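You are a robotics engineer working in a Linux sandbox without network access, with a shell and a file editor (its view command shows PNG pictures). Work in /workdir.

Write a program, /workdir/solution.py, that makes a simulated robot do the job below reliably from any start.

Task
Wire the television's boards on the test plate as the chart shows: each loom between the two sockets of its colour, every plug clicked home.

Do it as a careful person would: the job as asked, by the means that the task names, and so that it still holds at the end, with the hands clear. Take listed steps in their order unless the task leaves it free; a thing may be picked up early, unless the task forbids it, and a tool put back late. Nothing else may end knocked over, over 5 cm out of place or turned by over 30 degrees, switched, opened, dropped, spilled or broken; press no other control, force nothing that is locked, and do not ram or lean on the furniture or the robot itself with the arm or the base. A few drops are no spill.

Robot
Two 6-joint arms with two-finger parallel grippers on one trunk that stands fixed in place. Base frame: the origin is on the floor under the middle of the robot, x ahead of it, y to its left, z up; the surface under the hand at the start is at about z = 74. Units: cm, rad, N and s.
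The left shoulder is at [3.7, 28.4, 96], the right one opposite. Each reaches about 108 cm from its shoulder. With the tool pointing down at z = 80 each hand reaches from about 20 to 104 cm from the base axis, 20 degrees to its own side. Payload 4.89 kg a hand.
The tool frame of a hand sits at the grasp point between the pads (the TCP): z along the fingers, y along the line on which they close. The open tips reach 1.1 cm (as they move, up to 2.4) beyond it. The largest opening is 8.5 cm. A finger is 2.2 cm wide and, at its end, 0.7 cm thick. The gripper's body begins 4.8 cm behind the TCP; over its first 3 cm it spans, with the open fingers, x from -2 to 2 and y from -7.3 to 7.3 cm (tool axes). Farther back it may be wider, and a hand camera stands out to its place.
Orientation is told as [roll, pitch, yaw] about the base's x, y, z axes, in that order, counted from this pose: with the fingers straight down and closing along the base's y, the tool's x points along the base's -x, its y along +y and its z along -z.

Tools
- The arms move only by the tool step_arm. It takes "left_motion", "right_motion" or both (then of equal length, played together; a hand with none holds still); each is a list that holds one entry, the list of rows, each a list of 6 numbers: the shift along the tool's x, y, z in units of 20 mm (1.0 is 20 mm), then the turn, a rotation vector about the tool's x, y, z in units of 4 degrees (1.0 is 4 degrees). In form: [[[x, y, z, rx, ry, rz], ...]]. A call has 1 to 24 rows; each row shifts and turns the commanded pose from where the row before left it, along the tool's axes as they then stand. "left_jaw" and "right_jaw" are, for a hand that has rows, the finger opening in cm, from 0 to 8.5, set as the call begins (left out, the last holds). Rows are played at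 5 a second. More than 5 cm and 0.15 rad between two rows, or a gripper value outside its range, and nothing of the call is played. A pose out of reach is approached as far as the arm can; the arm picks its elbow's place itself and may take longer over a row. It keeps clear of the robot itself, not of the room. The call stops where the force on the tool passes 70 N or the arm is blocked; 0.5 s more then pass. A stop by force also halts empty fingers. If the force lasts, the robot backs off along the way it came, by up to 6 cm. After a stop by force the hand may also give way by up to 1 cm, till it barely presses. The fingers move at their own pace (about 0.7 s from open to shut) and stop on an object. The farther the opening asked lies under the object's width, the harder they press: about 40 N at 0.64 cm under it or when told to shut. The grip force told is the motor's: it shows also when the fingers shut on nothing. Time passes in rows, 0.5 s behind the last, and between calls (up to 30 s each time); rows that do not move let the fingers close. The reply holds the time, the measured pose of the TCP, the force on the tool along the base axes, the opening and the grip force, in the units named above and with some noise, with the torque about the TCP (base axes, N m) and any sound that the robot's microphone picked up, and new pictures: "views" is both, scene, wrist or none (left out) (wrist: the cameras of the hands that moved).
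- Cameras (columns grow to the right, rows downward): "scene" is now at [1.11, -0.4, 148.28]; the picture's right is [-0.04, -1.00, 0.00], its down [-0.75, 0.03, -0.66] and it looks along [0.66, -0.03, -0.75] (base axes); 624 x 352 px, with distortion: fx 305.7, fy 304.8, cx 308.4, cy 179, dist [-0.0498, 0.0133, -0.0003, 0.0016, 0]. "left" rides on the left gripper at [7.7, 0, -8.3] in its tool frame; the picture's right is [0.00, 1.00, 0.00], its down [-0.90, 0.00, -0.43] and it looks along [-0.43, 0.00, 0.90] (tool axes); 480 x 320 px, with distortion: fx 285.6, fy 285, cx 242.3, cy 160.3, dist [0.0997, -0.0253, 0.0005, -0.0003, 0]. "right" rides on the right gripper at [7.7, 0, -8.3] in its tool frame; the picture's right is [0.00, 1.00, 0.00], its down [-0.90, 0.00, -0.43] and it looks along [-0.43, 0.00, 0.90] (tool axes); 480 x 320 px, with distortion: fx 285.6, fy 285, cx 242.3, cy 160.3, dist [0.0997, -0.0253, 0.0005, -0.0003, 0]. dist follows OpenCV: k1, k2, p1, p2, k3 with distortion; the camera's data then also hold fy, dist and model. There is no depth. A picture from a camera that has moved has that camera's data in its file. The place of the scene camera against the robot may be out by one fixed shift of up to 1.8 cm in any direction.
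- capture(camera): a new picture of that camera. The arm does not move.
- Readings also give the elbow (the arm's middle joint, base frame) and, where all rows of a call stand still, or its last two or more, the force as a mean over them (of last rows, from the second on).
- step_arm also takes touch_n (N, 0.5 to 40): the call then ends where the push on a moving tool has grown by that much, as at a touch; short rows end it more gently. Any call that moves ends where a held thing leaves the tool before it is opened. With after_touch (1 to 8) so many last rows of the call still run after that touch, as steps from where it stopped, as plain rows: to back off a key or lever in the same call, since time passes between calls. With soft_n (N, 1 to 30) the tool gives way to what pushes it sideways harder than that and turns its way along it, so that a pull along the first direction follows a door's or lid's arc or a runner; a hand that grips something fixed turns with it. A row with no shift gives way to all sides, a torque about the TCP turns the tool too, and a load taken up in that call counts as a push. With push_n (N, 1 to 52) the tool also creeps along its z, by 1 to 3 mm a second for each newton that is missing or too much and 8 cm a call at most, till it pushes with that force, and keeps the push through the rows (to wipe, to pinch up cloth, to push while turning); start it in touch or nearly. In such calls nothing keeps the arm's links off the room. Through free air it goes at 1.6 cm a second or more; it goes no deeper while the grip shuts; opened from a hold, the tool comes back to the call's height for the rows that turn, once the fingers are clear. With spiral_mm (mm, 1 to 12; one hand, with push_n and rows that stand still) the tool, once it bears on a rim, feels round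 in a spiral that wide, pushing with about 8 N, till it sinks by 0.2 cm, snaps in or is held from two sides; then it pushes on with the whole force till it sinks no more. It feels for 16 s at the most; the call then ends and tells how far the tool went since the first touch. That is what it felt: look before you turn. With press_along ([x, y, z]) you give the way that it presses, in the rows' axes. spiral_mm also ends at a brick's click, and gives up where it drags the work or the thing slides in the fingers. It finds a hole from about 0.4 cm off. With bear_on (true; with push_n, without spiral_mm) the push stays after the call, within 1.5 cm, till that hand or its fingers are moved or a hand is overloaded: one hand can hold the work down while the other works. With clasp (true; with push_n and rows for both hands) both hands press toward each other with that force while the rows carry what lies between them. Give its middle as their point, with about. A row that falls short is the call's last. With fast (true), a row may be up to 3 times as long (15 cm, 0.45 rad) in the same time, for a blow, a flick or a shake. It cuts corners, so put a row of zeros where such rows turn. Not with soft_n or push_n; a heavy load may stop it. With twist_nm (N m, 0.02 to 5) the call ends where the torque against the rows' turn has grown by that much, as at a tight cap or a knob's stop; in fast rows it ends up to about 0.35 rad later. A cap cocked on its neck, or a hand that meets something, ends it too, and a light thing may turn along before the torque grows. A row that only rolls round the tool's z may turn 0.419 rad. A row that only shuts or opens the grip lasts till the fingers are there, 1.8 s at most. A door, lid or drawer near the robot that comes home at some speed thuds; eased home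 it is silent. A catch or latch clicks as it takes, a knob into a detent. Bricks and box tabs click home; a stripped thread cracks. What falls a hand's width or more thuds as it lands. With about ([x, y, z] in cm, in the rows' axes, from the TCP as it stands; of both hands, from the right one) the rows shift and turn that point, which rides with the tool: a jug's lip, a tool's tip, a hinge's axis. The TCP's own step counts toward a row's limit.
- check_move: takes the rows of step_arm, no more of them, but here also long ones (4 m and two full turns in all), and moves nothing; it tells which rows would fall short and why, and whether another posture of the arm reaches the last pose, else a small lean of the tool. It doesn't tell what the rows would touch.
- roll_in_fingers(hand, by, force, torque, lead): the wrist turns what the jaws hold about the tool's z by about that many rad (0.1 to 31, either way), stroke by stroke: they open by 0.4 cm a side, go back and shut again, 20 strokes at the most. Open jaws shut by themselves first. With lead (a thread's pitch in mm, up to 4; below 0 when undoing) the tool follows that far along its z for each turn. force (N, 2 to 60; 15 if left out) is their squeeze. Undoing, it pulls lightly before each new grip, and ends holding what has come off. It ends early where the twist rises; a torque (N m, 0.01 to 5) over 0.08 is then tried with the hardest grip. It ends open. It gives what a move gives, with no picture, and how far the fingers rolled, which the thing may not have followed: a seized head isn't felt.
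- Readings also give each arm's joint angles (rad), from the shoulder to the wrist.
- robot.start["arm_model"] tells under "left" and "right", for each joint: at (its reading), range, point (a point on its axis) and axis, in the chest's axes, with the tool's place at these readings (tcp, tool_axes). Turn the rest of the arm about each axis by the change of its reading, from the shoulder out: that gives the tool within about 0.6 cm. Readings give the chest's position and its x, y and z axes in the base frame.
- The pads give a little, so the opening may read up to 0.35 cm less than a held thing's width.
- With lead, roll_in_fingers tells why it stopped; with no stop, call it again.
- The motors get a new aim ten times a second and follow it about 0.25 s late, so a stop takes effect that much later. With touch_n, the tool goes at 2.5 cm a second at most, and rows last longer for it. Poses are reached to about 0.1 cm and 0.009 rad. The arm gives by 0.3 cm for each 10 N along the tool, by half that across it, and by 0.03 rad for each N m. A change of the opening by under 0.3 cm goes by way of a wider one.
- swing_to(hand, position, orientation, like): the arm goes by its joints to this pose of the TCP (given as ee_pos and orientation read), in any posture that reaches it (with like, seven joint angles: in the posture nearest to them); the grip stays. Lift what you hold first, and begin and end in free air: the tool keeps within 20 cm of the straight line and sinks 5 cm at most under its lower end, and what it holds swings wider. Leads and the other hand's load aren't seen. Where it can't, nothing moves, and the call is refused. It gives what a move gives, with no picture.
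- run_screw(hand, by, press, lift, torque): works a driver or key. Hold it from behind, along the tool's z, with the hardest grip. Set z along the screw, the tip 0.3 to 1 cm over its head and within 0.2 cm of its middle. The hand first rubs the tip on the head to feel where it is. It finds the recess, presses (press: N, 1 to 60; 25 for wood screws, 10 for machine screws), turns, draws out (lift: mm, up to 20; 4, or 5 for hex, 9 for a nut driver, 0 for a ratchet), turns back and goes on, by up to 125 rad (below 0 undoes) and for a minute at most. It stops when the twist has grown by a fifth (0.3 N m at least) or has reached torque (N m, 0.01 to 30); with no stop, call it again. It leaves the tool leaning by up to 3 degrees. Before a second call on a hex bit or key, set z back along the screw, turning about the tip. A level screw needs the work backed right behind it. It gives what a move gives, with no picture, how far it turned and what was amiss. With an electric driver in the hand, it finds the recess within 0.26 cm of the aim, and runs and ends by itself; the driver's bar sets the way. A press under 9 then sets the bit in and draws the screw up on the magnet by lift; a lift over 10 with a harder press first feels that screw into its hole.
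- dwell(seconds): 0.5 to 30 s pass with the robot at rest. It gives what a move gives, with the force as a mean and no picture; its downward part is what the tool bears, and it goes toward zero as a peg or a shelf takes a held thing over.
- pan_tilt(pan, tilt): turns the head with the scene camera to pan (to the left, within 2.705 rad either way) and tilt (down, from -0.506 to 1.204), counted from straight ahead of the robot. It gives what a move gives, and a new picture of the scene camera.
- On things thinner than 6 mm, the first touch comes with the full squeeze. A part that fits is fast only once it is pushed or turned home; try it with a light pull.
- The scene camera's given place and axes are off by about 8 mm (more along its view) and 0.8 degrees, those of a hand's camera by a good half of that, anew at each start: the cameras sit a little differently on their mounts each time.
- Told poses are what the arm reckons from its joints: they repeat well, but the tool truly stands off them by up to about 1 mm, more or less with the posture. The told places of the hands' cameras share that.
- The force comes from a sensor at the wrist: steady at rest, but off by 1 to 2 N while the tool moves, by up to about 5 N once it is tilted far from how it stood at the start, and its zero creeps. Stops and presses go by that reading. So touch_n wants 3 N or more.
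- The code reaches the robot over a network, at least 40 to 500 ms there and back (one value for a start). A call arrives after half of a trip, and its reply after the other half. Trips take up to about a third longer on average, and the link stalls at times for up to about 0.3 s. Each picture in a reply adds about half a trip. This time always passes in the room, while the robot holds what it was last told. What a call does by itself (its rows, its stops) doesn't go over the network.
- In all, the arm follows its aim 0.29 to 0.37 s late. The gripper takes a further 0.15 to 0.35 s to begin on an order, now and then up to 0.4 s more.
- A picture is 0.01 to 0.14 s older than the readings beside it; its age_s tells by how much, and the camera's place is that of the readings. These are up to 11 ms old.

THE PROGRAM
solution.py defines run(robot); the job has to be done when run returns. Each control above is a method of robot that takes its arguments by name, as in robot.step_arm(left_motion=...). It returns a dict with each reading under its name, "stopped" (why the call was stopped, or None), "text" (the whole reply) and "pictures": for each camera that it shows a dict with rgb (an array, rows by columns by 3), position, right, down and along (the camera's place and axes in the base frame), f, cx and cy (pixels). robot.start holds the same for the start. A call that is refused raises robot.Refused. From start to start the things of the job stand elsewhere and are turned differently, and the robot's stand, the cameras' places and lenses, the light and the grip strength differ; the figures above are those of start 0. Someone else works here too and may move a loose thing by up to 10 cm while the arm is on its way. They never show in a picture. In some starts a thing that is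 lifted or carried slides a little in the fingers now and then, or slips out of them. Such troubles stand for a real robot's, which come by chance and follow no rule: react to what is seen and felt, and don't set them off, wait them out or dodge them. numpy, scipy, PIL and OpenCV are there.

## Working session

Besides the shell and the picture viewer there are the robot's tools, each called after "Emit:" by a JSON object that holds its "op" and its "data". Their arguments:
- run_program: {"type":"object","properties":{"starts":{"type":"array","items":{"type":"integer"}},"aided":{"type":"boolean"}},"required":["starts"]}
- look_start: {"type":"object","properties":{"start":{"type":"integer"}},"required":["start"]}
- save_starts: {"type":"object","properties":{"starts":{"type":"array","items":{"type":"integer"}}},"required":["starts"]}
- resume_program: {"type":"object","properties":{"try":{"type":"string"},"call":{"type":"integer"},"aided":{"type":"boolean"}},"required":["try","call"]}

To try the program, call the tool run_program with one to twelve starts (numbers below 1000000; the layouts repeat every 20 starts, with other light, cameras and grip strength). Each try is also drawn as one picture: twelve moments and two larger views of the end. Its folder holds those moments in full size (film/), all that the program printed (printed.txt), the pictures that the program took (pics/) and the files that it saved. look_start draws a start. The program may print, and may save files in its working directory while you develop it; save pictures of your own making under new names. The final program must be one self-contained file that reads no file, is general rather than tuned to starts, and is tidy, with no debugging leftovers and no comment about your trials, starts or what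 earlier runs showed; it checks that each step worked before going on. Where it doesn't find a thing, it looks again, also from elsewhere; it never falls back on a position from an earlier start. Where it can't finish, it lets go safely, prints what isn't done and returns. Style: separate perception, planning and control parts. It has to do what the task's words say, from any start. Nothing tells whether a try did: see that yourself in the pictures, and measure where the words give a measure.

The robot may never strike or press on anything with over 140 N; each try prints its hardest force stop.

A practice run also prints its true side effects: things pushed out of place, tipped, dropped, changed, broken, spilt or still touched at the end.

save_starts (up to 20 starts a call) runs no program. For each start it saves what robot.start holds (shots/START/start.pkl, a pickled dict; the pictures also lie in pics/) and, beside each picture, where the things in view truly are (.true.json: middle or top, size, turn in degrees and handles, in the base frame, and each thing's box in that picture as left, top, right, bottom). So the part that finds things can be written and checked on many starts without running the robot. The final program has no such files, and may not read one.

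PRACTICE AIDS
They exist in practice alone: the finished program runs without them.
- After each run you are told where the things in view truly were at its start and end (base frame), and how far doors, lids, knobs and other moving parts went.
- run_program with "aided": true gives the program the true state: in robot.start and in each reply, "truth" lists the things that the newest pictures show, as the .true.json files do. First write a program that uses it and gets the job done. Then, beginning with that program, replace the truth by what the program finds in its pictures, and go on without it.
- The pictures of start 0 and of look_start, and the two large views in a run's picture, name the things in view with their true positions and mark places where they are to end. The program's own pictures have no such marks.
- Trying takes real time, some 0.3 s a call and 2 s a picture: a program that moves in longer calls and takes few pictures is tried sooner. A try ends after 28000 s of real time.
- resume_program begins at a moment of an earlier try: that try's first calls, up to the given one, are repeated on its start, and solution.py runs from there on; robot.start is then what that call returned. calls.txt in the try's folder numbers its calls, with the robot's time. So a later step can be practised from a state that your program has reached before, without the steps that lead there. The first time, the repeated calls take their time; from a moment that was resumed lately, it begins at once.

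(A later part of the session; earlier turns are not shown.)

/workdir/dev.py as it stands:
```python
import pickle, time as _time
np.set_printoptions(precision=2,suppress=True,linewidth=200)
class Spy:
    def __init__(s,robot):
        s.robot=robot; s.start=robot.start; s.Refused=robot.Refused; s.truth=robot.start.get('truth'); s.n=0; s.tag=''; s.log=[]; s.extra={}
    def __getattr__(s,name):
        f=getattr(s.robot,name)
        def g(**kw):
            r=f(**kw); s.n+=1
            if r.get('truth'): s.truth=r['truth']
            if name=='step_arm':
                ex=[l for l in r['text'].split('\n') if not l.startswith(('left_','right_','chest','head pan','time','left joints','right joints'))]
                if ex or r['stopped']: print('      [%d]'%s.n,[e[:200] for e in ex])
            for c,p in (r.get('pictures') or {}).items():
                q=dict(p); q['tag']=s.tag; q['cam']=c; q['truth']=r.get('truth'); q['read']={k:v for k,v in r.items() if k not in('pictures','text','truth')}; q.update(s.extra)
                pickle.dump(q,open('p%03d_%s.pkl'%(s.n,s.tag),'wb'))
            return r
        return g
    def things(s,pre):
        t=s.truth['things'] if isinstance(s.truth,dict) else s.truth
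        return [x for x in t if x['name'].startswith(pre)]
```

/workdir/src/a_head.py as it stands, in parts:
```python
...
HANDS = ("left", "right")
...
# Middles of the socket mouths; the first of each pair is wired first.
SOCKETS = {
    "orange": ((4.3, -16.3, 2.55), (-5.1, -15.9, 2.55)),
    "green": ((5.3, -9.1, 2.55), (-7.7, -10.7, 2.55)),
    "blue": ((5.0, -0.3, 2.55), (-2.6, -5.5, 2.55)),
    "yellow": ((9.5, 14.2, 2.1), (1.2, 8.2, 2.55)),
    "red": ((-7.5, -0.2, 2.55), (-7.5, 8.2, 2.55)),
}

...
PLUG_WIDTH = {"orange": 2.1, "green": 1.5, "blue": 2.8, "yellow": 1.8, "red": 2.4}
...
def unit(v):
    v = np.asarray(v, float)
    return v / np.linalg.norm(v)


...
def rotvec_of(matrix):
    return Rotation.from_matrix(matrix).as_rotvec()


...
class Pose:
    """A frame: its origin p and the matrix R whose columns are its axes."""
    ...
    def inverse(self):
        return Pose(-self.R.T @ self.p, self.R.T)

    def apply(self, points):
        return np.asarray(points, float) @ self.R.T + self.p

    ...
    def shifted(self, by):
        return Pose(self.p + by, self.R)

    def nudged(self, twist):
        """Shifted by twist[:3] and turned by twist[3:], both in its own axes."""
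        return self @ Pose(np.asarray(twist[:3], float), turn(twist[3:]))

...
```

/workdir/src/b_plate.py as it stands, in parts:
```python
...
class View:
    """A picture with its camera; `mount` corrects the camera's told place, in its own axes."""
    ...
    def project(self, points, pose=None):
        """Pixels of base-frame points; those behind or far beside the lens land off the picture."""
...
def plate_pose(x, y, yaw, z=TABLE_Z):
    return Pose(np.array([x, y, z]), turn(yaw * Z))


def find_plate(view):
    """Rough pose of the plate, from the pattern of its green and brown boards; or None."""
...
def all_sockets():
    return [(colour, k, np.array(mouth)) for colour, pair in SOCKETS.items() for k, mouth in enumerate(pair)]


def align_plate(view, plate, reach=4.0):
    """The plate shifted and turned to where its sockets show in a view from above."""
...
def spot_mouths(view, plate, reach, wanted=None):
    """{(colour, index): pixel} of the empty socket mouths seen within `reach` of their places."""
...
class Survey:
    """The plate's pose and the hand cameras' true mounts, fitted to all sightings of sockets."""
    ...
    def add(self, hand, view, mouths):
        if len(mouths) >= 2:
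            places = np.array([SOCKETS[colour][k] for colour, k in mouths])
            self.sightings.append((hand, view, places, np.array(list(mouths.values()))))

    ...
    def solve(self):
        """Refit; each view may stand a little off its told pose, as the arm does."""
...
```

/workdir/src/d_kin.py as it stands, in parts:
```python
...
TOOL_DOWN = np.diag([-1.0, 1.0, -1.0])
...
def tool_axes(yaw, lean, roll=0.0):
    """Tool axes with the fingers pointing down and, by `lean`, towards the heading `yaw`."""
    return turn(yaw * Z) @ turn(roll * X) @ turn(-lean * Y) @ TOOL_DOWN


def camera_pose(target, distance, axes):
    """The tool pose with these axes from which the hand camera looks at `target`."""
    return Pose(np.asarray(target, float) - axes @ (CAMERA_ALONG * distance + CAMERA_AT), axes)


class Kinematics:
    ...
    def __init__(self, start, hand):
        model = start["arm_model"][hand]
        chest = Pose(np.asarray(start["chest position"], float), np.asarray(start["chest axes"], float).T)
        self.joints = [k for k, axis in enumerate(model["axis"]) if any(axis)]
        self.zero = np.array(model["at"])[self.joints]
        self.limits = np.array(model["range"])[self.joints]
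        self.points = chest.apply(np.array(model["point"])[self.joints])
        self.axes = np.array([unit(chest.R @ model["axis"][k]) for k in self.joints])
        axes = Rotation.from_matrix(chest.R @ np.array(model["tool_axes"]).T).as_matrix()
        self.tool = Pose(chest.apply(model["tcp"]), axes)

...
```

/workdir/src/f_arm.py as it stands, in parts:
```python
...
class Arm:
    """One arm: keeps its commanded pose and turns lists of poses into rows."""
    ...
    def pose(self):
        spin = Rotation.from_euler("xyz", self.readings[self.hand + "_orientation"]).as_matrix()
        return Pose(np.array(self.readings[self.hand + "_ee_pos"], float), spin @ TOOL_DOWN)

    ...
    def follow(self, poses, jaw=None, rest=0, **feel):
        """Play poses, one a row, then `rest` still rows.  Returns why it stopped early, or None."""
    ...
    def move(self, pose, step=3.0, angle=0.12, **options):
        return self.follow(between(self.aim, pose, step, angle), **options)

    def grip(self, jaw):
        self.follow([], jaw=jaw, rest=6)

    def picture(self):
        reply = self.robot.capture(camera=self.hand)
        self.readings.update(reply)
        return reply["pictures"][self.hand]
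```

```bash
cd /workdir; for d in $(ls -d runs/*|tail -2); do echo $d; cut -c1-330 $d/printed.txt; done
```

```text
runs/009_start12
left 0 10 [67.93  8.61 73.99] 0.13 [-0.    0.18 -0.39] [ 1.58 -0.78 -0.32] 1.81
left 1 4 [68.21  8.87 74.03] 0.45 [-0.   -0.27 -0.24] [ 0.26 -0.41 -0.57] 2.08
left 2 5 [68.66  8.8  74.  ] 0.08 [ 0.32 -0.18  0.25] [-0.26 -1.32 -0.53] 2.17
left 3 3 [68.63  8.71 74.05] 0.28 [ 0.13 -0.15  0.18] [-0.22 -1.11 -0.73] 2.07
left 4 5 [68.67  8.7  74.06] 0.97 [-0.06 -0.13  0.14] [-0.14 -0.62 -1.25] 2.02
right 0 9 [68.67  8.7  74.05] 0.95 [-0.52  0.55 -0.74] [ 0.84 -0.31 -0.16] 2.08
right 1 6 [68.63  8.73 74.11] 0.78 [-0.59  0.38 -0.85] [ 0.8  -0.14  0.04] 2.17
right 2 5 [68.64  8.74 74.09] 0.93 [-0.6   0.23 -0.82] [ 0.56 -0.13 -0.01] 2.4
right 3 6 [68.55  8.85 74.24] 0.66 [-0.4   0.34 -0.99] [ 0.66 -0.28  0.12] 2.54
right 4 6 [68.53  8.86 74.23] 0.71 [-0.43  0.24 -0.93] [ 0.46 -0.13  0.1 ] 2.53
orange hang [(array([ -1.23, -15.96,  18.07]), -180.0, 1), (array([  4.87, -13.46,   3.67]), 73.0, 17)]
      [45] ['the right tool went since the first touch: [-0.17, 0.3, -0.77]', 'heard: snap', 'stopped in row 5 (right hand): it sank and bears again, or is held from two sides; the commanded pose is now the measured one']
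orange ins [-0.21  0.37 -0.29] [-0.1  1.6  3.4] heard: snap
orange stand [(array([  4.47, -15.86,   3.17]), 180.0, 2), (array([  5.17, -13.06,   1.67]), 111.0, 56)]
green hang [(array([-0.23, -8.46, 18.37]), 179.0, 0), (array([ 7.27, -8.06,  2.47]), 28.0, 19)]
      [75] ['the right tool went since the first touch: [-0.16, 0.03, -0.79]', 'heard: snap', 'stopped in row 5 (right hand): it sank and bears again, or is held from two sides; the commanded pose is now the measured one']
green ins [-0.17  0.05 -0.37] [-0.4  0.5  3.6] heard: snap
green stand [(array([ 5.47, -8.86,  3.07]), -177.0, 2), (array([ 8.07, -6.36,  2.07]), 135.0, 53)]
blue hang [(array([ 0.47, -0.46, 18.17]), -180.0, 1), (array([7.27, 1.04, 2.97]), 51.0, 17)]
      [105] ['the right tool went since the first touch: [-0.36, -0.18, -0.86]', 'heard: snap', 'stopped in row 5 (right hand): it sank and bears again, or is held from two sides; the commanded pose is now the measured one']
blue ins [-0.38 -0.06 -0.35] [-0.2  0.8  2.5] heard: snap
blue stand [(array([ 4.97, -0.36,  3.17]), 179.0, 2), (array([7.77, 2.64, 2.17]), 132.0, 51)]
yellow hang [(array([ 4.27, 12.54, 17.77]), -179.0, 1), (array([10.37, 10.24,  3.37]), -73.0, 17)]
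      [135] ['the left tool went since the first touch: [-0.15, -0.28, -0.76]', 'heard: snap', 'stopped in row 5 (left hand): it sank and bears again, or is held from two sides; the commanded pose is now the measured one']
yellow ins [-0.1  -0.26  0.32] [ 0.3 -0.1  2.4] heard: snap
yellow stand [(array([ 9.27, 14.14,  3.07]), -179.0, 3), (array([11.57,  9.34,  1.37]), -146.0, 53)]
red hang [(array([-8.53,  4.44,  5.67]), 155.0, 15), (array([-10.33,  -0.66,  18.07]), -179.0, 0)]
      [165] ['the left tool went since the first touch: [-0.55, -0.06, -0.79]', 'heard: snap', 'stopped in row 5 (left hand): it sank and bears again, or is held from two sides; the commanded pose is now the measured one']
red ins [-0.45 -0.17 -0.25] [-0.3  0.3  2. ] heard: snap
red stand [(array([-7.93,  3.74,  1.87]), 164.0, 34), (array([-7.63, -0.36,  3.17]), -179.0, 3)]
runs/009_start5
left 0 9 [62.86  3.25 73.99] 0.48 [-0.    0.21 -0.48] [ 2.37 -0.45 -0.2 ] 1.39
left 1 4 [63.08  3.64 74.06] 0.5 [ 0.01 -0.23 -0.48] [ 1.14  0.05 -0.25] 1.94
left 2 5 [63.72  3.79 74.03] 0.02 [ 0.47 -0.09  0.18] [ 0.36 -0.78 -0.14] 2.1
left 3 3 [63.65  3.69 74.07] 0.16 [ 0.29 -0.1   0.12] [ 0.39 -0.65 -0.29] 1.99
left 4 6 [63.73  3.72 74.06] 1.16 [ 0.09 -0.09  0.11] [ 0.5  -0.03 -1.03] 2.03
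right 0 9 [63.73  3.72 74.06] 1.1 [-0.3   0.58  0.87] [ 1.05 -0.12 -0.45] 2.11
right 1 4 [63.68  3.75 74.11] 0.75 [-0.4   0.35  0.74] [0.81 0.15 0.  ] 2.25
right 2 5 [63.7   3.75 74.09] 0.96 [-0.34  0.17  0.77] [ 0.43 -0.01 -0.08] 2.55
right 3 5 [63.59  3.88 74.24] 0.57 [-0.13  0.37  0.61] [ 0.89 -0.13 -0.  ] 2.72
right 4 5 [63.57  3.88 74.23] 0.53 [-0.12  0.33  0.67] [ 0.84 -0.11  0.1 ] 2.72
orange hang [(array([ -1.37, -15.88,  17.87]), 179.0, 1), (array([  4.23, -12.88,   3.87]), 87.0, 17)]
      [45] ['the right tool went since the first touch: [-0.14, 0.16, -0.79]', 'heard: snap', 'stopped in row 5 (right hand): it sank and bears again, or is held from two sides; the commanded pose is now the measured one']
orange ins [-0.12  0.34 -0.26] [-0.3  0.2  2. ] heard: snap
orange stand [(array([  4.43, -15.88,   3.17]), 180.0, 2), (array([  4.73, -12.98,   1.67]), 115.0, 57)]
green hang [(array([-0.47, -8.48, 18.27]), 180.0, 1), (array([ 4.43, -5.08,  4.27]), 96.0, 17)]
      [75] ['the right tool went since the first touch: [-0.12, 0.09, -0.7]', 'heard: snap', 'stopped in row 5 (right hand): it sank and bears again, or is held from two sides; the commanded pose is now the measured one']
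green ins [-0.17  0.19 -0.26] [0.8 0.1 2.1] heard: snap
green stand [(array([ 5.43, -8.88,  3.07]), 180.0, 2), (array([ 5.23, -5.28,  1.47]), 110.0, 62)]
blue hang [(array([ 0.63, -0.48, 18.17]), 180.0, 1), (array([7.53, 0.72, 2.77]), 46.0, 18)]
      [105] ['the right tool went since the first touch: [-0.48, -0.11, -0.8]', 'heard: snap', 'stopped in row 5 (right hand): it sank and bears again, or is held from two sides; the commanded pose is now the measured one']
blue ins [-0.41 -0.09 -0.23] [0.4 0.1 1.3] heard: snap
blue stand [(array([ 4.93, -0.38,  3.07]), 180.0, 2), (array([7.73, 2.62, 2.07]), 134.0, 54)]
yellow hang [(array([ 4.13, 12.52, 17.67]), -178.0, 2), (array([9.83, 9.82, 3.27]), -80.0, 17)]
      [135] ['the left tool went since the first touch: [0.25, -0.17, -0.73]', 'heard: snap', 'stopped in row 5 (left hand): it sank and bears again, or is held from two sides; the commanded pose is now the measured one']
yellow ins [ 0.01 -0.26  0.32] [ 0.4 -0.1  2.3] heard: snap
yellow stand [(array([ 9.33, 14.12,  3.07]), -178.0, 1), (array([10.23, 10.22,  2.17]), -125.0, 63)]
red hang [(array([-8.37,  4.52,  5.67]), 154.0, 15), (array([-10.27,  -0.58,  18.07]), -178.0, 1)]
      [165] ['the left tool went since the first touch: [-0.58, -0.11, -0.78]', 'heard: snap', 'stopped in row 5 (left hand): it sank and bears again, or is held from two sides; the commanded pose is now the measured one']
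red ins [-0.45 -0.15 -0.29] [ 0.2 -0.1  2.2] heard: snap
red stand [(array([-7.47,  4.82,  2.57]), 166.0, 34), (array([-7.57, -0.38,  3.17]), -180.0, 1)]
```

```bash
cd /workdir; cat > tmp/pm.py <<'E'
import sys,cv2,numpy as np,pickle
out,sc,cols=sys.argv[1],float(sys.argv[2]),int(sys.argv[3])
ims=[np.ascontiguousarray(pickle.load(open(f,'rb'))['rgb'][...,::-1]) for f in sys.argv[4:]]
ims=[cv2.resize(i,(int(480*sc),int(320*sc)),interpolation=cv2.INTER_CUBIC if sc>=1 else cv2.INTER_AREA) for i in ims]
for i,f in zip(ims,sys.argv[4:]): cv2.putText(i,f.split('/')[-1][:-4],(4,14),0,0.5,(0,255,255),1)
while len(ims)%cols: ims.append(ims[0]*0)
cv2.imwrite(out,np.vstack([np.hstack(ims[i:i+cols]) for i in range(0,len(ims),cols)]))
E
d=runs/009_start12; python3 tmp/pm.py tmp/a.png 0.9 4 $(ls $d/p*{orange,green,blue}_{over,stand}.pkl | sort)
```

```text
(no output)
```

View /workdir/tmp/a.png

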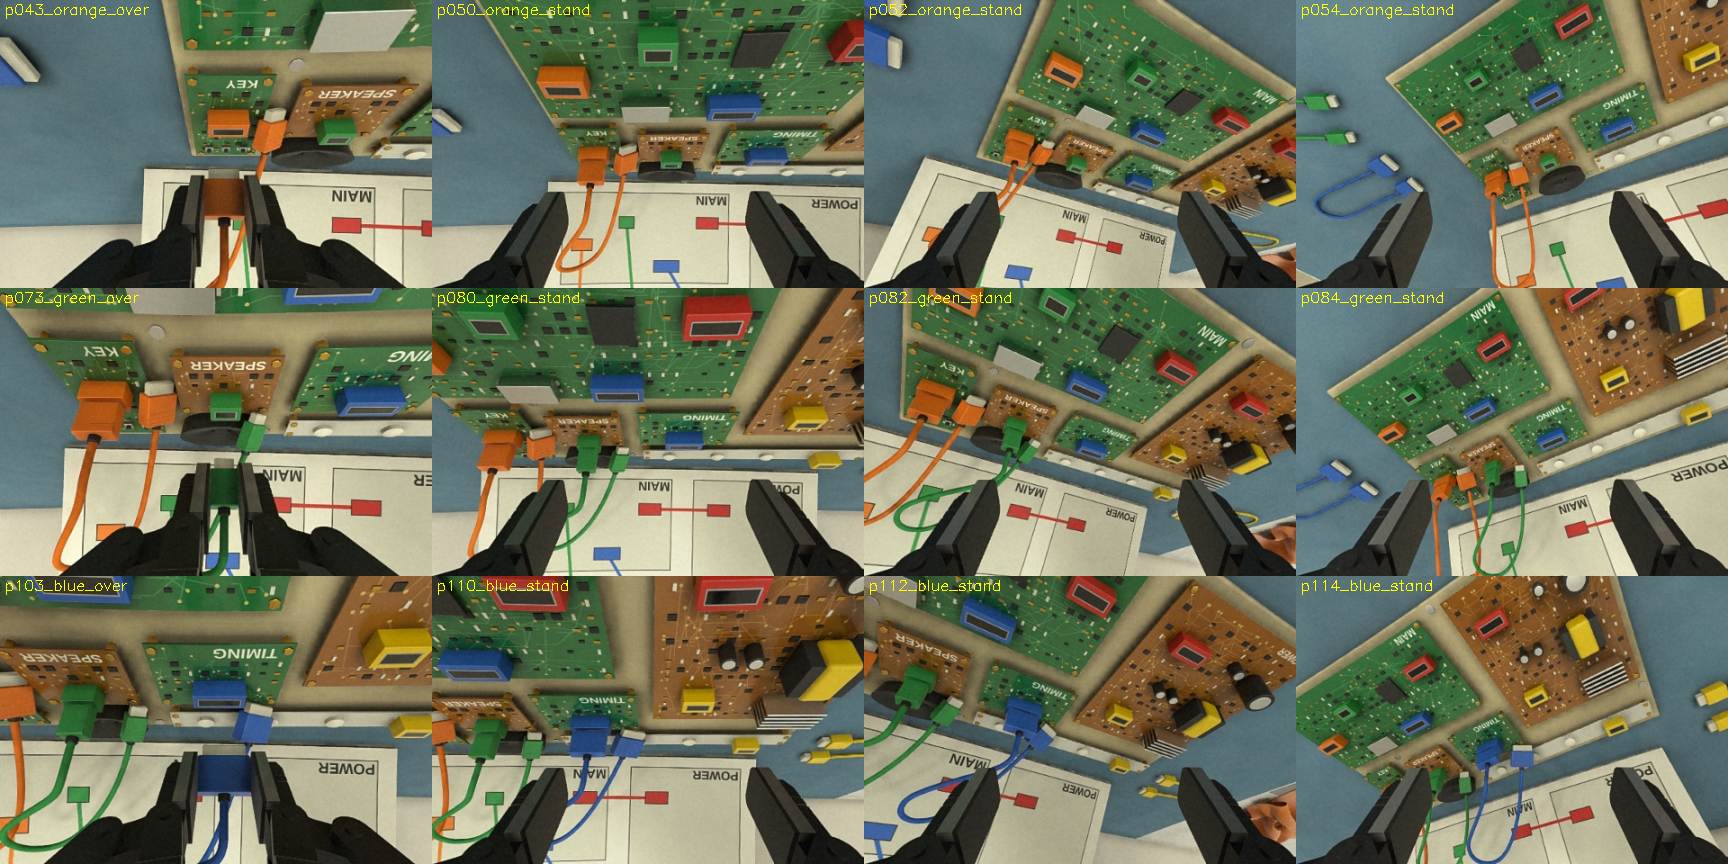

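```bash
cd /workdir; sed -n 33,44p runs/009_start12/calls.txt; ls runs/009_start12 | grep orange; cp body.py body_collect.py; cat > exp_common.py <<'E'
D=np.radians
def grasp_on(plug,theta,up=0.46):
    th=np.radians(theta); a,n=plug.R[:,2],plug.R[:,0]
    z=np.sin(th)*a-np.cos(th)*n; x=np.cos(th)*a+np.sin(th)*n
    return Pose(plug.p+up*n-2.44*z,np.column_stack([x,np.cross(z,x),z]))
def plug_pose(c,a,n): return Pose(np.array(c,float),np.column_stack([n,np.cross(a,n),a]))
def tell(robot,arm,c,org,lab):
    robot.tag=lab; arm.picture()
    print(lab,[(tuple((x['centre']-org).round(1).tolist()),x['yaw'],x['tilt']) for x in robot.things(c+' plug')],[((x['centre']-org).round(1).tolist(),x['top_z']) for x in robot.things(c+' loom')])
E
cat > body.py <<'E'
def run(robot):
    robot.start.setdefault('arm_model',AM)
    robot=Spy(robot); rd=dict(robot.start)
    arm=Arm(robot,'right',rd); P=plate_pose(68.5,9,0); c='orange'
    seat=plug_pose(P.apply((4.5,-16,2.6))+0.65*Z,-Z,-X); gi=grasp_on(seat,55)
    for k,(dx,dy) in enumerate([(-9,8),(-12,9),(-8,12),(-14,14)]):
        arm.move(gi.shifted([dx,dy,22]),step=2,rest=3)
        arm.move(gi.shifted([dx,dy,12]),step=1.5,rest=2); tell(robot,arm,c,seat.p,'touch%d'%k)
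        arm.move(gi.shifted([dx*.5,dy*.5,8]),step=1,rest=2); tell(robot,arm,c,seat.p,'mid%d'%k)
        arm.move(gi.shifted([0,0,4]),step=1)
        arm.move(gi.shifted([0,0,1]),step=1,rest=5); tell(robot,arm,c,seat.p,'end%d'%k)
        arm.move(gi.shifted([0,0,22]),step=2)
E
python3 - <<'E'
import pickle
d=pickle.load(open('shots/12/start.pkl','rb'))
open('am.py','w').write('AM='+repr(d['arm_model'])+'\n')
E
cat src/a_head.py src/b_plate.py src/d_kin.py src/f_arm.py dev.py am.py exp_common.py body.py > solution.py
```

```text
33 70.0 s step_arm
34 71.9 s step_arm
35 72.2 s capture
36 75.9 s step_arm
37 81.6 s step_arm
38 83.9 s step_arm
39 87.4 s step_arm
40 87.8 s capture
41 90.2 s step_arm
42 93.2 s step_arm
43 93.5 s capture
44 95.6 s step_arm
p028_orange_flat.pkl
p030_orange_flat.pkl
p035_orange_held.pkl
p040_orange_hang.pkl
p043_orange_over.pkl
p050_orange_stand.pkl
p052_orange_stand.pkl
p054_orange_stand.pkl
```

Emit:
{"op": "resume_program", "data": {"try": "runs/009_start12", "call": 38, "aided": true}}

```text
start 12: the program ran to its end; ended at 160 s after 36 calls; force stops 0; side effects: orange loom a is still touched; picture: runs/010_start12/film.png
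truly, at the start (base frame, cm): red loom middle [57.5, 41.3, 74.3]; red plug middle [54.2, 33.3, 74.5], turned -83.0 degrees; red plug middle [58.8, 32.8, 74.5], turned -146.0 degrees; yellow loom middle [81.6, 41.7, 74.3]; yellow plug middle [80.2, 33.2, 74.5], turned 64.0 degrees; yellow plug middle [84.8, 33.7, 74.5], turned 112.0 degrees; blue loom middle [67.2, -27.1, 74.3]; blue plug middle [65.0, -18.8, 74.5], turned 83.0 degrees; blue plug middle [69.6, -18.9, 74.5], turned 102.0 degrees; green loom middle [53.5, -25.7, 74.3]; green plug middle [55.5, -17.4, 74.5], turned -100.0 degrees; green plug middle [59.5, -19.6, 74.5], turned -132.0 degrees; orange loom middle [78.4, -26.9, 74.3]; orange plug middle [77.4, -18.4, 74.5], turned 3.0 degrees; orange plug middle [81.9, -19.1, 74.5], turned -124.0 degrees
truly, at the end (base frame, cm): red loom middle [57.5, 41.3, 74.3]; red plug middle [54.2, 33.3, 74.5], turned -83.0 degrees; red plug middle [58.8, 32.8, 74.5], turned -146.0 degrees; yellow loom middle [81.6, 41.7, 74.3]; yellow plug middle [80.2, 33.2, 74.5], turned 64.0 degrees; yellow plug middle [84.8, 33.7, 74.5], turned 112.0 degrees; blue loom middle [67.2, -27.1, 74.3]; blue plug middle [65.0, -18.8, 74.5], turned 83.0 degrees; blue plug middle [69.6, -18.9, 74.5], turned 102.0 degrees; green loom middle [53.5, -25.7, 74.3]; green plug middle [55.5, -17.4, 74.5], turned -100.0 degrees; green plug middle [59.5, -19.6, 74.5], turned -132.0 degrees; orange loom middle [79.0, -9.7, 95.3]; orange plug middle [73.1, -7.1, 99.1], turned 180.0 degrees; orange plug middle [80.4, -8.4, 81.9], turned 39.0 degrees; wiring chart middle [94.0, 5.5, 87.3], turned -93.0 degrees
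touch0 [((-9.0, 8.0, 12.0), 180.0, 1), ((-3.3, 10.5, -1.2), 85.0, 18)] [([-2.4, 7.3, 10.5], 93.3)]
mid0 [((-4.6, 4.0, 8.0), 180.0, 1), ((-2.7, 10.2, -1.2), 100.0, 42)] [([1.4, 5.2, 7.8], 89.5)]
end0 [((-0.1, 0.0, 1.0), 180.0, 1), ((-0.2, 10.3, -1.5), 90.0, 66)] [([5.5, 2.8, 3.0], 82.7)]
touch1 [((-12.1, 9.1, 12.0), 180.0, 1), ((-5.4, 11.1, 0.8), 87.0, 20)] [([-5.1, 8.0, 11.8], 93.4)]
mid1 [((-6.1, 4.6, 8.0), 180.0, 1), ((-1.8, 10.2, -1.2), 91.0, 38)] [([0.5, 4.7, 8.0], 89.3)]
end1 [((0.0, 0.0, 0.8), 180.0, 1), ((0.1, 10.3, -1.5), 90.0, 66)] [([5.6, 2.7, 2.8], 82.4)]
touch2 [((-7.9, 12.0, 11.8), 180.0, 1), ((-1.8, 13.9, 0.2), 90.0, 18)] [([-1.1, 11.1, 11.5], 93.2)]
mid2 [((-4.0, 6.0, 8.0), 180.0, 1), ((-1.7, 13.0, -0.5), 98.0, 48)] [([2.2, 7.0, 7.8], 89.2)]
end2 [((0.1, 0.0, 0.8), 180.0, 1), ((0.5, 10.3, -1.5), 91.0, 65)] [([5.8, 2.5, 2.8], 82.4)]
touch3 [((-13.8, 14.0, 11.8), 180.0, 1), ((-7.6, 16.0, -0.3), 89.0, 18)] [([-7.0, 13.1, 11.0], 93.2)]
mid3 [((-6.9, 7.0, 7.8), 180.0, 1), ((-5.7, 13.7, -0.5), 102.0, 51)] [([-1.0, 8.2, 7.5], 89.1)]
end3 [((0.0, -0.1, 0.8), 180.0, 1), ((-0.2, 10.3, -1.5), 90.0, 66)] [([5.6, 2.6, 2.5], 82.3)]
```

```bash
cd /workdir; cat > body.py <<'E'
def run(robot):
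    robot.start.setdefault('arm_model',AM)
    robot=Spy(robot); rd=dict(robot.start)
    arm=Arm(robot,'right',rd); P=plate_pose(68.5,9,0); c='orange'
    g=arm.aim
    plug=g@grasp_on(Pose(np.zeros(3),np.eye(3)),55).inverse()
    a,n=plug.R[:,2],plug.R[:,0]
    a=unit(a*[1,1,0]); org=plug.p
    up=plug_pose(plug.p+2.5*Z,-Z,a); print(a,org)
    arm.move(g.shifted(1.5*Z),step=1)
    arm.move(grasp_on(up,55),angle=0.08,rest=3); tell(robot,arm,c,org,'up')
    up=plug_pose(plug.p+2.5*Z,-Z,-X)
    for dz in (4,8,12,18):
        arm.move(grasp_on(plug_pose(plug.p+(2.5+dz)*Z,-Z,a),55),step=1,rest=3); tell(robot,arm,c,org,'up%d'%dz)
    arm.move(grasp_on(up,55).shifted(20*Z),angle=0.08,rest=4); tell(robot,arm,c,org,'turned')
    seat=plug_pose(P.apply((4.5,-16,2.6))+0.65*Z,-Z,-X); gi=grasp_on(seat,55)
    for k,(dx,dy) in enumerate([(-6,3),(-9,8)]):
        arm.move(gi.shifted([dx,dy,20]),step=2,rest=3)
        arm.move(gi.shifted([dx,dy,10]),step=1.5,rest=2); tell(robot,arm,c,seat.p,'touch%d'%k)
        arm.move(gi.shifted([0,0,4]),step=1)
        arm.move(gi.shifted([0,0,1]),step=1,rest=5); tell(robot,arm,c,seat.p,'end%d'%k)
        arm.move(gi.shifted([0,0,22]),step=2)
E
cat src/a_head.py src/b_plate.py src/d_kin.py src/f_arm.py dev.py am.py exp_common.py body.py > solution.py
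```

```text
(no output)
```

Emit:
{"op": "resume_program", "data": {"try": "runs/009_start12", "call": 33, "aided": true}}

```text
start 12: the program ran to its end; ended at 128 s after 28 calls; force stops 0; side effects: orange loom a is still touched; picture: runs/011_start12/film.png
truly, at the start (base frame, cm): red loom middle [57.5, 41.3, 74.3]; red plug middle [54.2, 33.3, 74.5], turned -83.0 degrees; red plug middle [58.8, 32.8, 74.5], turned -146.0 degrees; yellow loom middle [81.6, 41.7, 74.3]; yellow plug middle [80.2, 33.2, 74.5], turned 64.0 degrees; yellow plug middle [84.8, 33.7, 74.5], turned 112.0 degrees; blue loom middle [67.2, -27.1, 74.3]; blue plug middle [65.0, -18.8, 74.5], turned 83.0 degrees; blue plug middle [69.6, -18.9, 74.5], turned 102.0 degrees; green loom middle [53.5, -25.7, 74.3]; green plug middle [55.5, -17.4, 74.5], turned -100.0 degrees; green plug middle [59.5, -19.6, 74.5], turned -132.0 degrees; orange loom middle [78.4, -26.9, 74.3]; orange plug middle [77.4, -18.4, 74.5], turned 3.0 degrees; orange plug middle [81.9, -19.1, 74.5], turned -124.0 degrees
truly, at the end (base frame, cm): red loom middle [57.5, 41.3, 74.3]; red plug middle [54.2, 33.3, 74.5], turned -83.0 degrees; red plug middle [58.8, 32.8, 74.5], turned -146.0 degrees; yellow loom middle [81.6, 41.7, 74.3]; yellow plug middle [80.2, 33.2, 74.5], turned 64.0 degrees; yellow plug middle [84.8, 33.7, 74.5], turned 112.0 degrees; blue loom middle [67.2, -27.1, 74.3]; blue plug middle [65.0, -18.8, 74.5], turned 83.0 degrees; blue plug middle [69.6, -18.9, 74.5], turned 102.0 degrees; green loom middle [53.5, -25.7, 74.3]; green plug middle [55.5, -17.4, 74.5], turned -100.0 degrees; green plug middle [59.5, -19.6, 74.5], turned -132.0 degrees;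 orange loom middle [73.8, -1.5, 96.8]; orange plug middle [73.2, -6.9, 99.1], turned 180.0 degrees; orange plug middle [73.2, -4.9, 84.8], turned 176.0 degrees; wiring chart middle [94.0, 5.5, 87.3], turned -93.0 degrees
[0.16 0.99 0.  ] [ 77.39 -18.38  74.52]
up [((0.0, -0.0, 2.5), 81.0, 1), ((4.8, 0.7, 0.9), 78.0, 11)] [([3.3, -0.8, 9.8], 90.0)]
up4 [((-0.1, -0.0, 6.5), 81.0, 1), ((5.1, 0.7, 1.0), 79.0, 15)] [([5.2, -0.7, 11.2], 90.9)]
up8 [((0.0, -0.0, 10.5), 81.0, 1), ((5.3, -0.5, 1.0), 81.0, 14)] [([6.1, -1.1, 12.3], 91.7)]
up12 [((0.0, -0.0, 14.5), 81.0, 1), ((5.4, -0.9, 2.7), 80.0, 13)] [([6.3, -1.3, 14.7], 94.3)]
up18 [((0.0, -0.0, 20.5), 81.0, 1), ((5.2, -1.1, 7.5), 80.0, 14)] [([6.2, -1.4, 19.7], 99.7)]
turned [((0.0, 0.1, 22.5), 179.0, 0), ((0.6, 4.9, 8.8), 178.0, 15)] [([0.6, 6.4, 21.2], 101.4)]
touch0 [((-5.9, 3.1, 10.0), 179.0, 1), ((-5.6, 7.6, -0.2), 178.0, 25)] [([-5.4, 9.6, 10.8], 92.6)]
end0 [((0.1, 0.1, 1.0), 179.0, 0), ((-4.4, 7.3, -0.8), 144.0, 62)] [([2.4, 5.9, 5.5], 86.9)]
touch1 [((-8.9, 8.1, 9.8), 180.0, 1), ((-8.3, 12.5, 0.7), 179.0, 26)] [([-8.3, 14.6, 11.2], 92.9)]
end1 [((0.1, 0.2, 0.8), 179.0, 0), ((-7.0, 12.9, -0.7), 90.0, 73)] [([1.3, 7.5, 4.2], 84.9)]
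```

```bash
cd /workdir; grep -n . runs/011_start12/calls.txt | sed -n 44,50p; cat > body.py <<'E'
def run(robot):
    robot.start.setdefault('arm_model',AM)
    robot=Spy(robot); rd=dict(robot.start)
    arm=Arm(robot,'right',rd); c='orange'
    seat=plug_pose([48,-5,76.3],-Z,-X); gi=grasp_on(seat,55)
    arm.move(gi.shifted(24*Z),step=2,rest=3)
    for k,(dx,dy) in enumerate([(0,3),(0,5),(0,7),(0,10),(-1,5),(-2,5),(-2,7),(0,0)]):
        arm.move(gi.shifted([dx,dy,16]),step=2,rest=5)
        arm.move(gi.shifted([dx,dy,11]),step=1)
        arm.move(gi.shifted([0,0,3]),step=1)
        arm.move(gi,step=1,rest=10); tell(robot,arm,c,seat.p,'end_%d_%d'%(dx,dy))
        arm.move(gi.shifted([0,0,16]),step=1.5)
E
cat src/a_head.py src/b_plate.py src/d_kin.py src/f_arm.py dev.py am.py exp_common.py body.py > solution.py
```

```text
44:44 88.9 s capture
45:45 94.8 s step_arm
46:46 96.1 s step_arm
47:47 96.4 s capture
48:48 99.9 s step_arm
49:49 102.6 s step_arm
50:50 103.0 s capture
```

Emit:
{"op": "resume_program", "data": {"try": "runs/011_start12", "call": 46, "aided": true}}

```text
start 12: the program ran to its end; ended at 219 s after 49 calls; force stops 0; side effects: orange loom a is still touched; picture: runs/012_start12/film.png
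truly, at the start (base frame, cm): red loom middle [57.5, 41.3, 74.3]; red plug middle [54.2, 33.3, 74.5], turned -83.0 degrees; red plug middle [58.8, 32.8, 74.5], turned -146.0 degrees; yellow loom middle [81.6, 41.7, 74.3]; yellow plug middle [80.2, 33.2, 74.5], turned 64.0 degrees; yellow plug middle [84.8, 33.7, 74.5], turned 112.0 degrees; blue loom middle [67.2, -27.1, 74.3]; blue plug middle [65.0, -18.8, 74.5], turned 83.0 degrees; blue plug middle [69.6, -18.9, 74.5], turned 102.0 degrees; green loom middle [53.5, -25.7, 74.3]; green plug middle [55.5, -17.4, 74.5], turned -100.0 degrees; green plug middle [59.5, -19.6, 74.5], turned -132.0 degrees; orange loom middle [78.4, -26.9, 74.3]; orange plug middle [77.4, -18.4, 74.5], turned 3.0 degrees; orange plug middle [81.9, -19.1, 74.5], turned -124.0 degrees
truly, at the end (base frame, cm): red loom middle [57.5, 41.3, 74.3]; red plug middle [54.2, 33.3, 74.5], turned -83.0 degrees; red plug middle [58.8, 32.8, 74.5], turned -146.0 degrees; yellow loom middle [81.6, 41.7, 74.3]; yellow plug middle [80.2, 33.2, 74.5], turned 64.0 degrees; yellow plug middle [84.8, 33.7, 74.5], turned 112.0 degrees; blue loom middle [67.2, -27.1, 74.3]; blue plug middle [65.0, -18.8, 74.5], turned 83.0 degrees; blue plug middle [69.6, -18.9, 74.5], turned 102.0 degrees; green loom middle [53.5, -25.7, 74.3]; green plug middle [55.5, -17.4, 74.5], turned -100.0 degrees; green plug middle [59.5, -19.6, 74.5], turned -132.0 degrees; orange loom middle [48.5, 0.9, 89.7]; orange plug middle [47.9, -5.1, 92.1], turned 180.0 degrees; orange plug middle [48.2, -0.7, 77.1], turned 176.0 degrees; screen cloth middle [80.9, 62.8, 75.3], its own corners [[69.1, 52.4, 74.1], [90.2, 52.4, 74.1], [91.9, 72.1, 74.4], [70.1, 72.6, 74.2]], 43%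 lying open
end_0_3 [((-0.1, -0.1, 0.1), 179.0, 1), ((0.4, 6.4, -0.9), 178.0, 6)] [([0.5, 4.6, 7.6], 89.5)]
end_0_5 [((-0.1, 0.0, 0.0), 180.0, 1), ((0.3, 8.9, -1.0), 177.0, 0)] [([0.5, 5.4, 7.5], 89.3)]
end_0_7 [((-0.1, -0.1, -0.1), 180.0, 1), ((0.3, 10.7, -0.9), 177.0, 6)] [([0.5, 5.8, 7.4], 89.1)]
end_0_10 [((-0.1, -0.1, -0.1), 180.0, 1)] [([0.6, 6.3, 7.2], 88.8)]
end_-1_5 [((-0.1, -0.1, -0.1), 180.0, 1), ((-0.3, 8.8, -1.0), 178.0, 18)] [([1.7, 5.3, 7.2], 88.8)]
end_-2_5 [((-0.2, -0.1, -0.1), 180.0, 1), ((-0.8, 8.7, -1.2), 173.0, 40)] [([2.9, 5.1, 6.3], 87.6)]
end_-2_7 [((-0.2, -0.1, -0.2), 180.0, 1), ((-0.8, 10.4, -1.3), 158.0, 48)] [([3.4, 5.3, 5.8], 86.7)]
end_0_0 [((-0.2, -0.1, -0.2), 180.0, 1), ((0.1, 4.4, -0.8), 178.0, 36)] [([0.5, 5.2, 6.9], 88.5)]
```

```bash
cd /workdir; cat > tmp/ba.py <<'E'
import sys,pickle,glob
exec(open('src/a_head.py').read()+open('src/b_plate.py').read()+open('src/d_kin.py').read())
np.set_printoptions(precision=2,suppress=True,linewidth=200)
runs={'009_start12':(68.5,9),'009_start5':(63.5,4)}
keys=[(c,k) for c,k,_ in all_sockets()]
S0=np.array([(4.5,-16,2.6),(-5,-16,2.6),(5.5,-9,2.6),(-7.5,-10.5,2.6),(5,-.5,2.6),(-2.5,-5.5,2.6),(9.4,14,2.6),(1.2,8,2.6),(-7.5,-.5,2.6),(-7.5,8,2.6)])
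mounts={(r,h):np.zeros(6) for r in runs for h in HANDS}; plates={r:np.array(v,float) for r,v in runs.items()}
for it in range(3):
    for i,c in enumerate(SOCKETS): SOCKETS[c]=(tuple(S0[2*i]),tuple(S0[2*i+1]))
    obs=[]
    for r in runs:
        for f in sorted(glob.glob(f'runs/{r}/p*_cal.pkl')+glob.glob(f'runs/{r}/p*_stand.pkl')+glob.glob(f'runs/{r}/p*_flat.pkl')+glob.glob(f'runs/{r}/p*_held.pkl')):
            p=pickle.load(open(f,'rb')); v=View(p,mounts[r,p['cam']])
            m=spot_mouths(v,plate_pose(*plates[r],0),0.9 if it==0 else 0.4)
            if len(m)>1: obs.append((r,p['cam'],v,[keys.index(k) for k in m],np.array(list(m.values())),f))
    def unpack(x): return x[:30].reshape(10,3),dict(zip(runs,x[30:34].reshape(2,2))),dict(zip(mounts,x[34:58].reshape(4,6))),x[58:].reshape(-1,3)
    def res(x,show=False):
        S,pl,mo,sl=unpack(x); out=[(x[30:32]-(68.5,9))*100,x[34:58]/np.tile([.5]*3+[.01]*3,4)*.3,sl.ravel()/0.05*.3]
        for (r,h,v,ix,px,f),s in zip(obs,sl):
            e=(v.project(plate_pose(*pl[r],0).apply(S[ix]),v.told.nudged(mo[r,h]).shifted(s))-px); out.append(e.ravel())
            if show and ('cal' in f or abs(e).max()>1): print(f[-22:],h,len(ix),np.sqrt((e**2).mean()).round(2),abs(e).max().round(2),s)
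        return np.concatenate(out)
    x=least_squares(res,np.concatenate([S0.ravel(),*plates.values(),*mounts.values(),np.zeros(3*len(obs))]),loss='soft_l1',f_scale=0.4,x_scale='jac').x
    S0,plates,mounts,sl=unpack(x)
print(len(obs)); res(x,True)
for k,s in zip(keys,S0): print(k,s)
print(plates); 
for k,m in mounts.items(): print(k,m[:3],np.degrees(m[3:]))
pickle.dump((plates,mounts),open('tmp/ba.pkl','wb'))
E
python3 tmp/ba.py
```

```text
61
9_start12/p004_cal.pkl left 10 0.06 0.16 [ 0.01  0.01 -0.01]
9_start12/p006_cal.pkl left 4 0.08 0.14 [-0.01 -0.01  0.  ]
9_start12/p008_cal.pkl left 5 0.07 0.09 [-0.05 -0.01 -0.02]
9_start12/p010_cal.pkl left 3 0.06 0.14 [-0.02  0.04 -0.01]
9_start12/p012_cal.pkl left 6 0.1 0.19 [0.03 0.03 0.02]
9_start12/p016_cal.pkl right 9 0.04 0.1 [-0.01  0.   -0.02]
9_start12/p018_cal.pkl right 4 0.08 0.12 [-0.   -0.03 -0.01]
9_start12/p020_cal.pkl right 5 0.04 0.07 [-0.03 -0.01 -0.01]
9_start12/p022_cal.pkl right 6 0.04 0.08 [ 0.01 -0.01  0.01]
9_start12/p024_cal.pkl right 6 0.04 0.06 [ 0.02 -0.    0.  ]
09_start5/p004_cal.pkl left 9 0.07 0.14 [-0.03  0.04 -0.01]
09_start5/p006_cal.pkl left 4 0.11 0.2 [-0.01 -0.01 -0.02]
09_start5/p008_cal.pkl left 5 0.04 0.1 [-0.08  0.    0.01]
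09_start5/p010_cal.pkl left 3 0.05 0.09 [0.   0.05 0.01]
09_start5/p012_cal.pkl left 6 0.1 0.16 [ 0.01  0.01 -0.01]
09_start5/p016_cal.pkl right 9 0.05 0.1 [-0.01  0.01 -0.01]
09_start5/p018_cal.pkl right 4 0.07 0.11 [-0.02 -0.03  0.01]
09_start5/p020_cal.pkl right 5 0.04 0.1 [-0.03  0.01  0.02]
09_start5/p022_cal.pkl right 6 0.05 0.11 [ 0.01 -0.04 -0.  ]
09_start5/p024_cal.pkl right 5 0.09 0.19 [ 0.02 -0.01  0.  ]
rt5/p170_red_stand.pkl left 2 0.92 1.8 [0.05 0.   0.04]
('orange', 0) [  4.49 -16.03   2.69]
('orange', 1) [ -5.01 -15.82   2.67]
('green', 0) [ 5.49 -9.04  2.68]
('green', 1) [ -7.51 -10.52   2.68]
('blue', 0) [ 5.   -0.54  2.67]
('blue', 1) [-2.5  -5.53  2.66]
('yellow', 0) [ 9.41 13.96  2.67]
('yellow', 1) [1.21 7.97 2.68]
('red', 0) [-7.5  -0.53  2.64]
('red', 1) [-7.49  7.97  2.66]
{'009_start12': array([68.5,  9. ]), '009_start5': array([63.54,  4.02])}
('009_start12', 'left') [-0.26 -0.15  0.05] [-0.21  0.1  -0.42]
('009_start12', 'right') [-0.23 -0.04 -0.55] [-0.05 -0.34  0.27]
('009_start5', 'left') [-0.13 -0.19  0.03] [ 0.16  0.73 -0.11]
('009_start5', 'right') [0.05 0.03 1.03] [ 0.26 -0.31  0.13]
```

```bash
cd /workdir; python3 - <<'E'
s=open('src/a_head.py').read()
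i=s.index('SOCKETS = {'); j=s.index('}',i)+1
s=s[:i]+'''SOCKETS = {
    "orange": ((4.5, -16.0, 2.67), (-5.0, -15.8, 2.67)),
    "green": ((5.5, -9.0, 2.67), (-7.5, -10.5, 2.67)),
    "blue": ((5.0, -0.5, 2.67), (-2.5, -5.5, 2.67)),
    "yellow": ((9.4, 14.0, 2.67), (1.2, 8.0, 2.67)),
    "red": ((-7.5, 8.0, 2.67), (-7.5, -0.5, 2.67)),
}'''+s[j:]
open('src/a_head.py','w').write(s)
E
cat > body.py <<'E'
def run(robot):
    robot=Spy(robot); rd=dict(robot.start); T0={c:[np.array(x['centre']) for x in robot.things(c+' plug')] for c in SOCKETS}
    arms={h:Arm(robot,h,rd) for h in HANDS}
    sv=Survey(find_plate(View(robot.start['pictures']['scene'])))
    def park(arm): arm.move(Pose(np.array([52,48*arm.side,106.]),TOOL_DOWN),jaw=8.5)
    for a in arms.values(): park(a)
    for h,arm in arms.items():
        s=arm.side; robot.tag='cal'
        for k,(tgt,dist,ax) in enumerate([((0,4*s,2.5),30,tool_axes(0,0)),((-4,6*s,2.5),18,tool_axes(0,D(30))),((2,6*s,2.5),19,tool_axes(D(-35*s),0)),((0,7*s,2.5),20,tool_axes(D(90*s),D(-55)))]):
            arm.move(camera_pose(sv.plate.apply(tgt),dist,ax),rest=2)
            v=View(arm.picture(),sv.mount[h])
            pl=align_plate(v,sv.plate,7) if k==0 else sv.plate
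            m=spot_mouths(v,pl,0.9)
            if k==0 and h=='left': sv.plate=pl
            sv.add(h,v,m); sv.solve()
        print(h,k,len(m),sv.plate.p,np.degrees(rotvec_of(sv.plate.R)[2]).round(2),sv.mount[h][:3],np.degrees(sv.mount[h][3:]),np.sqrt(np.mean(sv.residual**2)).round(2))
        arm.move(arm.aim.shifted(12*Z)); park(arm)
    robot.extra={'plate':(sv.plate.p,sv.plate.R),'mount':dict(sv.mount)}
    P=sv.plate
    SPAN={'orange':-7,'green':13,'blue':8,'yellow':-8,'red':-12.5}
    def insert(arm,gi,c):
        robot.tag=c+'_over'
        arm.move(gi.shifted(2.5*Z),step=1,rest=2); arm.picture()
        arm.move(gi.shifted(0.9*Z),step=1,rest=2); arm.sounds=''
        arm.follow([],rest=5,push_n=22,spiral_mm=4,press_along=[float(v) for v in arm.aim.R.T@-Z])
        print(c,'ins',arm.pose.p-gi.p,arm.force,arm.sounds)
        arm.grip(PLUG_WIDTH[c]+1.5)
        arm.move(arm.aim.nudged([0,0,-8,0,0,0]))
    for c in SOCKETS:
        arm=arms['left' if c in('red','yellow') else 'right']; s=arm.side
        span=SPAN[c]; side=np.sign(span)
        p0,p1=T0[c]; w=unit((p1-p0)*[1,1,0]); a=np.cross(w,Z)
        if a[1]*s>0: a=-a
        ytool=np.cross(a,Z)
        me=p0 if (p1-p0)@ytool*side>0 else p1
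        g=grasp_on(plug_pose(me,a,Z),55)
        arm.move(g.shifted(22*Z-3*a),jaw=8.5)
        robot.tag=c+'_flat'
        arm.move(g.shifted(5*Z-3*a),rest=2); arm.picture()
        arm.move(g.shifted(1.5*Z),jaw=PLUG_WIDTH[c]+1.3,rest=3)
        arm.move(g,step=0.4,touch_n=5); arm.grip(0)
        arm.move(g.shifted(1.5*Z),step=1)
        up=grasp_on(plug_pose(me+2.5*Z,-Z,a),55)
        arm.move(up,angle=0.08)
        arm.move(up.shifted(30*Z),step=2)
        seat=plug_pose(P.apply(SOCKETS[c][0])+0.65*Z,-Z,-P.R[:,0]); gi=grasp_on(seat,55)
        dy=span-side*4.0
        arm.move(gi.shifted([0,dy,29]),step=2,angle=0.08,rest=3)
        arm.move(gi.shifted([0,dy,16]),step=2,rest=5); tell(robot,arm,c,seat.p,c+'_hang')
        arm.move(gi.shifted([0,dy,10.5]),step=1)
        insert(arm,gi,c)
        L=seat.p+span*Y
        arm.move(camera_pose(L,19,tool_axes(0,D(35))),jaw=8.5,rest=2); tell(robot,arm,c,seat.p,c+'_stand')
        arm.move(camera_pose(L,22,tool_axes(D(-30*side),D(30))),rest=2); arm.picture()
        arm.move(camera_pose(L,22,tool_axes(D(25*side),D(30))),rest=2); arm.picture()
        t=max(robot.things(c+' plug'),key=lambda x:np.linalg.norm(x['centre']-seat.p))
        rel=t['centre']-seat.p; tilt=D(t['tilt'])*side*(1 if abs(rel[1])>8.7 else -1)
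        a2=np.array([0,np.sin(tilt),-np.cos(tilt)])
        g=grasp_on(plug_pose(t['centre'],a2,-X),55,0.3)
        arm.move(g.nudged([0,0,-7,0,0,0]),jaw=PLUG_WIDTH[c]+1.4,rest=2); robot.tag=c+'_pre'; arm.picture()
        arm.move(g,step=1,touch_n=5); arm.grip(0); print('grip',arm.opening)
        robot.tag=c+'_held'; arm.move(g.shifted(3*Z),step=1,rest=2); arm.picture()
        seat2=plug_pose(P.apply(SOCKETS[c][1])+0.65*Z,-Z,-P.R[:,0]); gi=grasp_on(seat2,55,0.3)
        arm.move(gi.shifted(3.5*Z),step=1.5)
        insert(arm,gi,c)
        tell(robot,arm,c,P.p,c+'_done')
        arm.move(arm.aim.shifted(-6*X)); arm.move(Pose(np.append(arm.aim.p[:2],104),arm.aim.R))
        arm.move(camera_pose(P.apply([0,3*s,2]),36,tool_axes(0,D(-10))),jaw=8.5,rest=2); robot.tag=c+'_top'; arm.picture()
        if c=='blue': park(arm)
E
cat src/a_head.py src/b_plate.py src/d_kin.py src/f_arm.py dev.py exp_common.py body.py > solution.py; cp body.py body_collect.py
```

```text
(no output)
```

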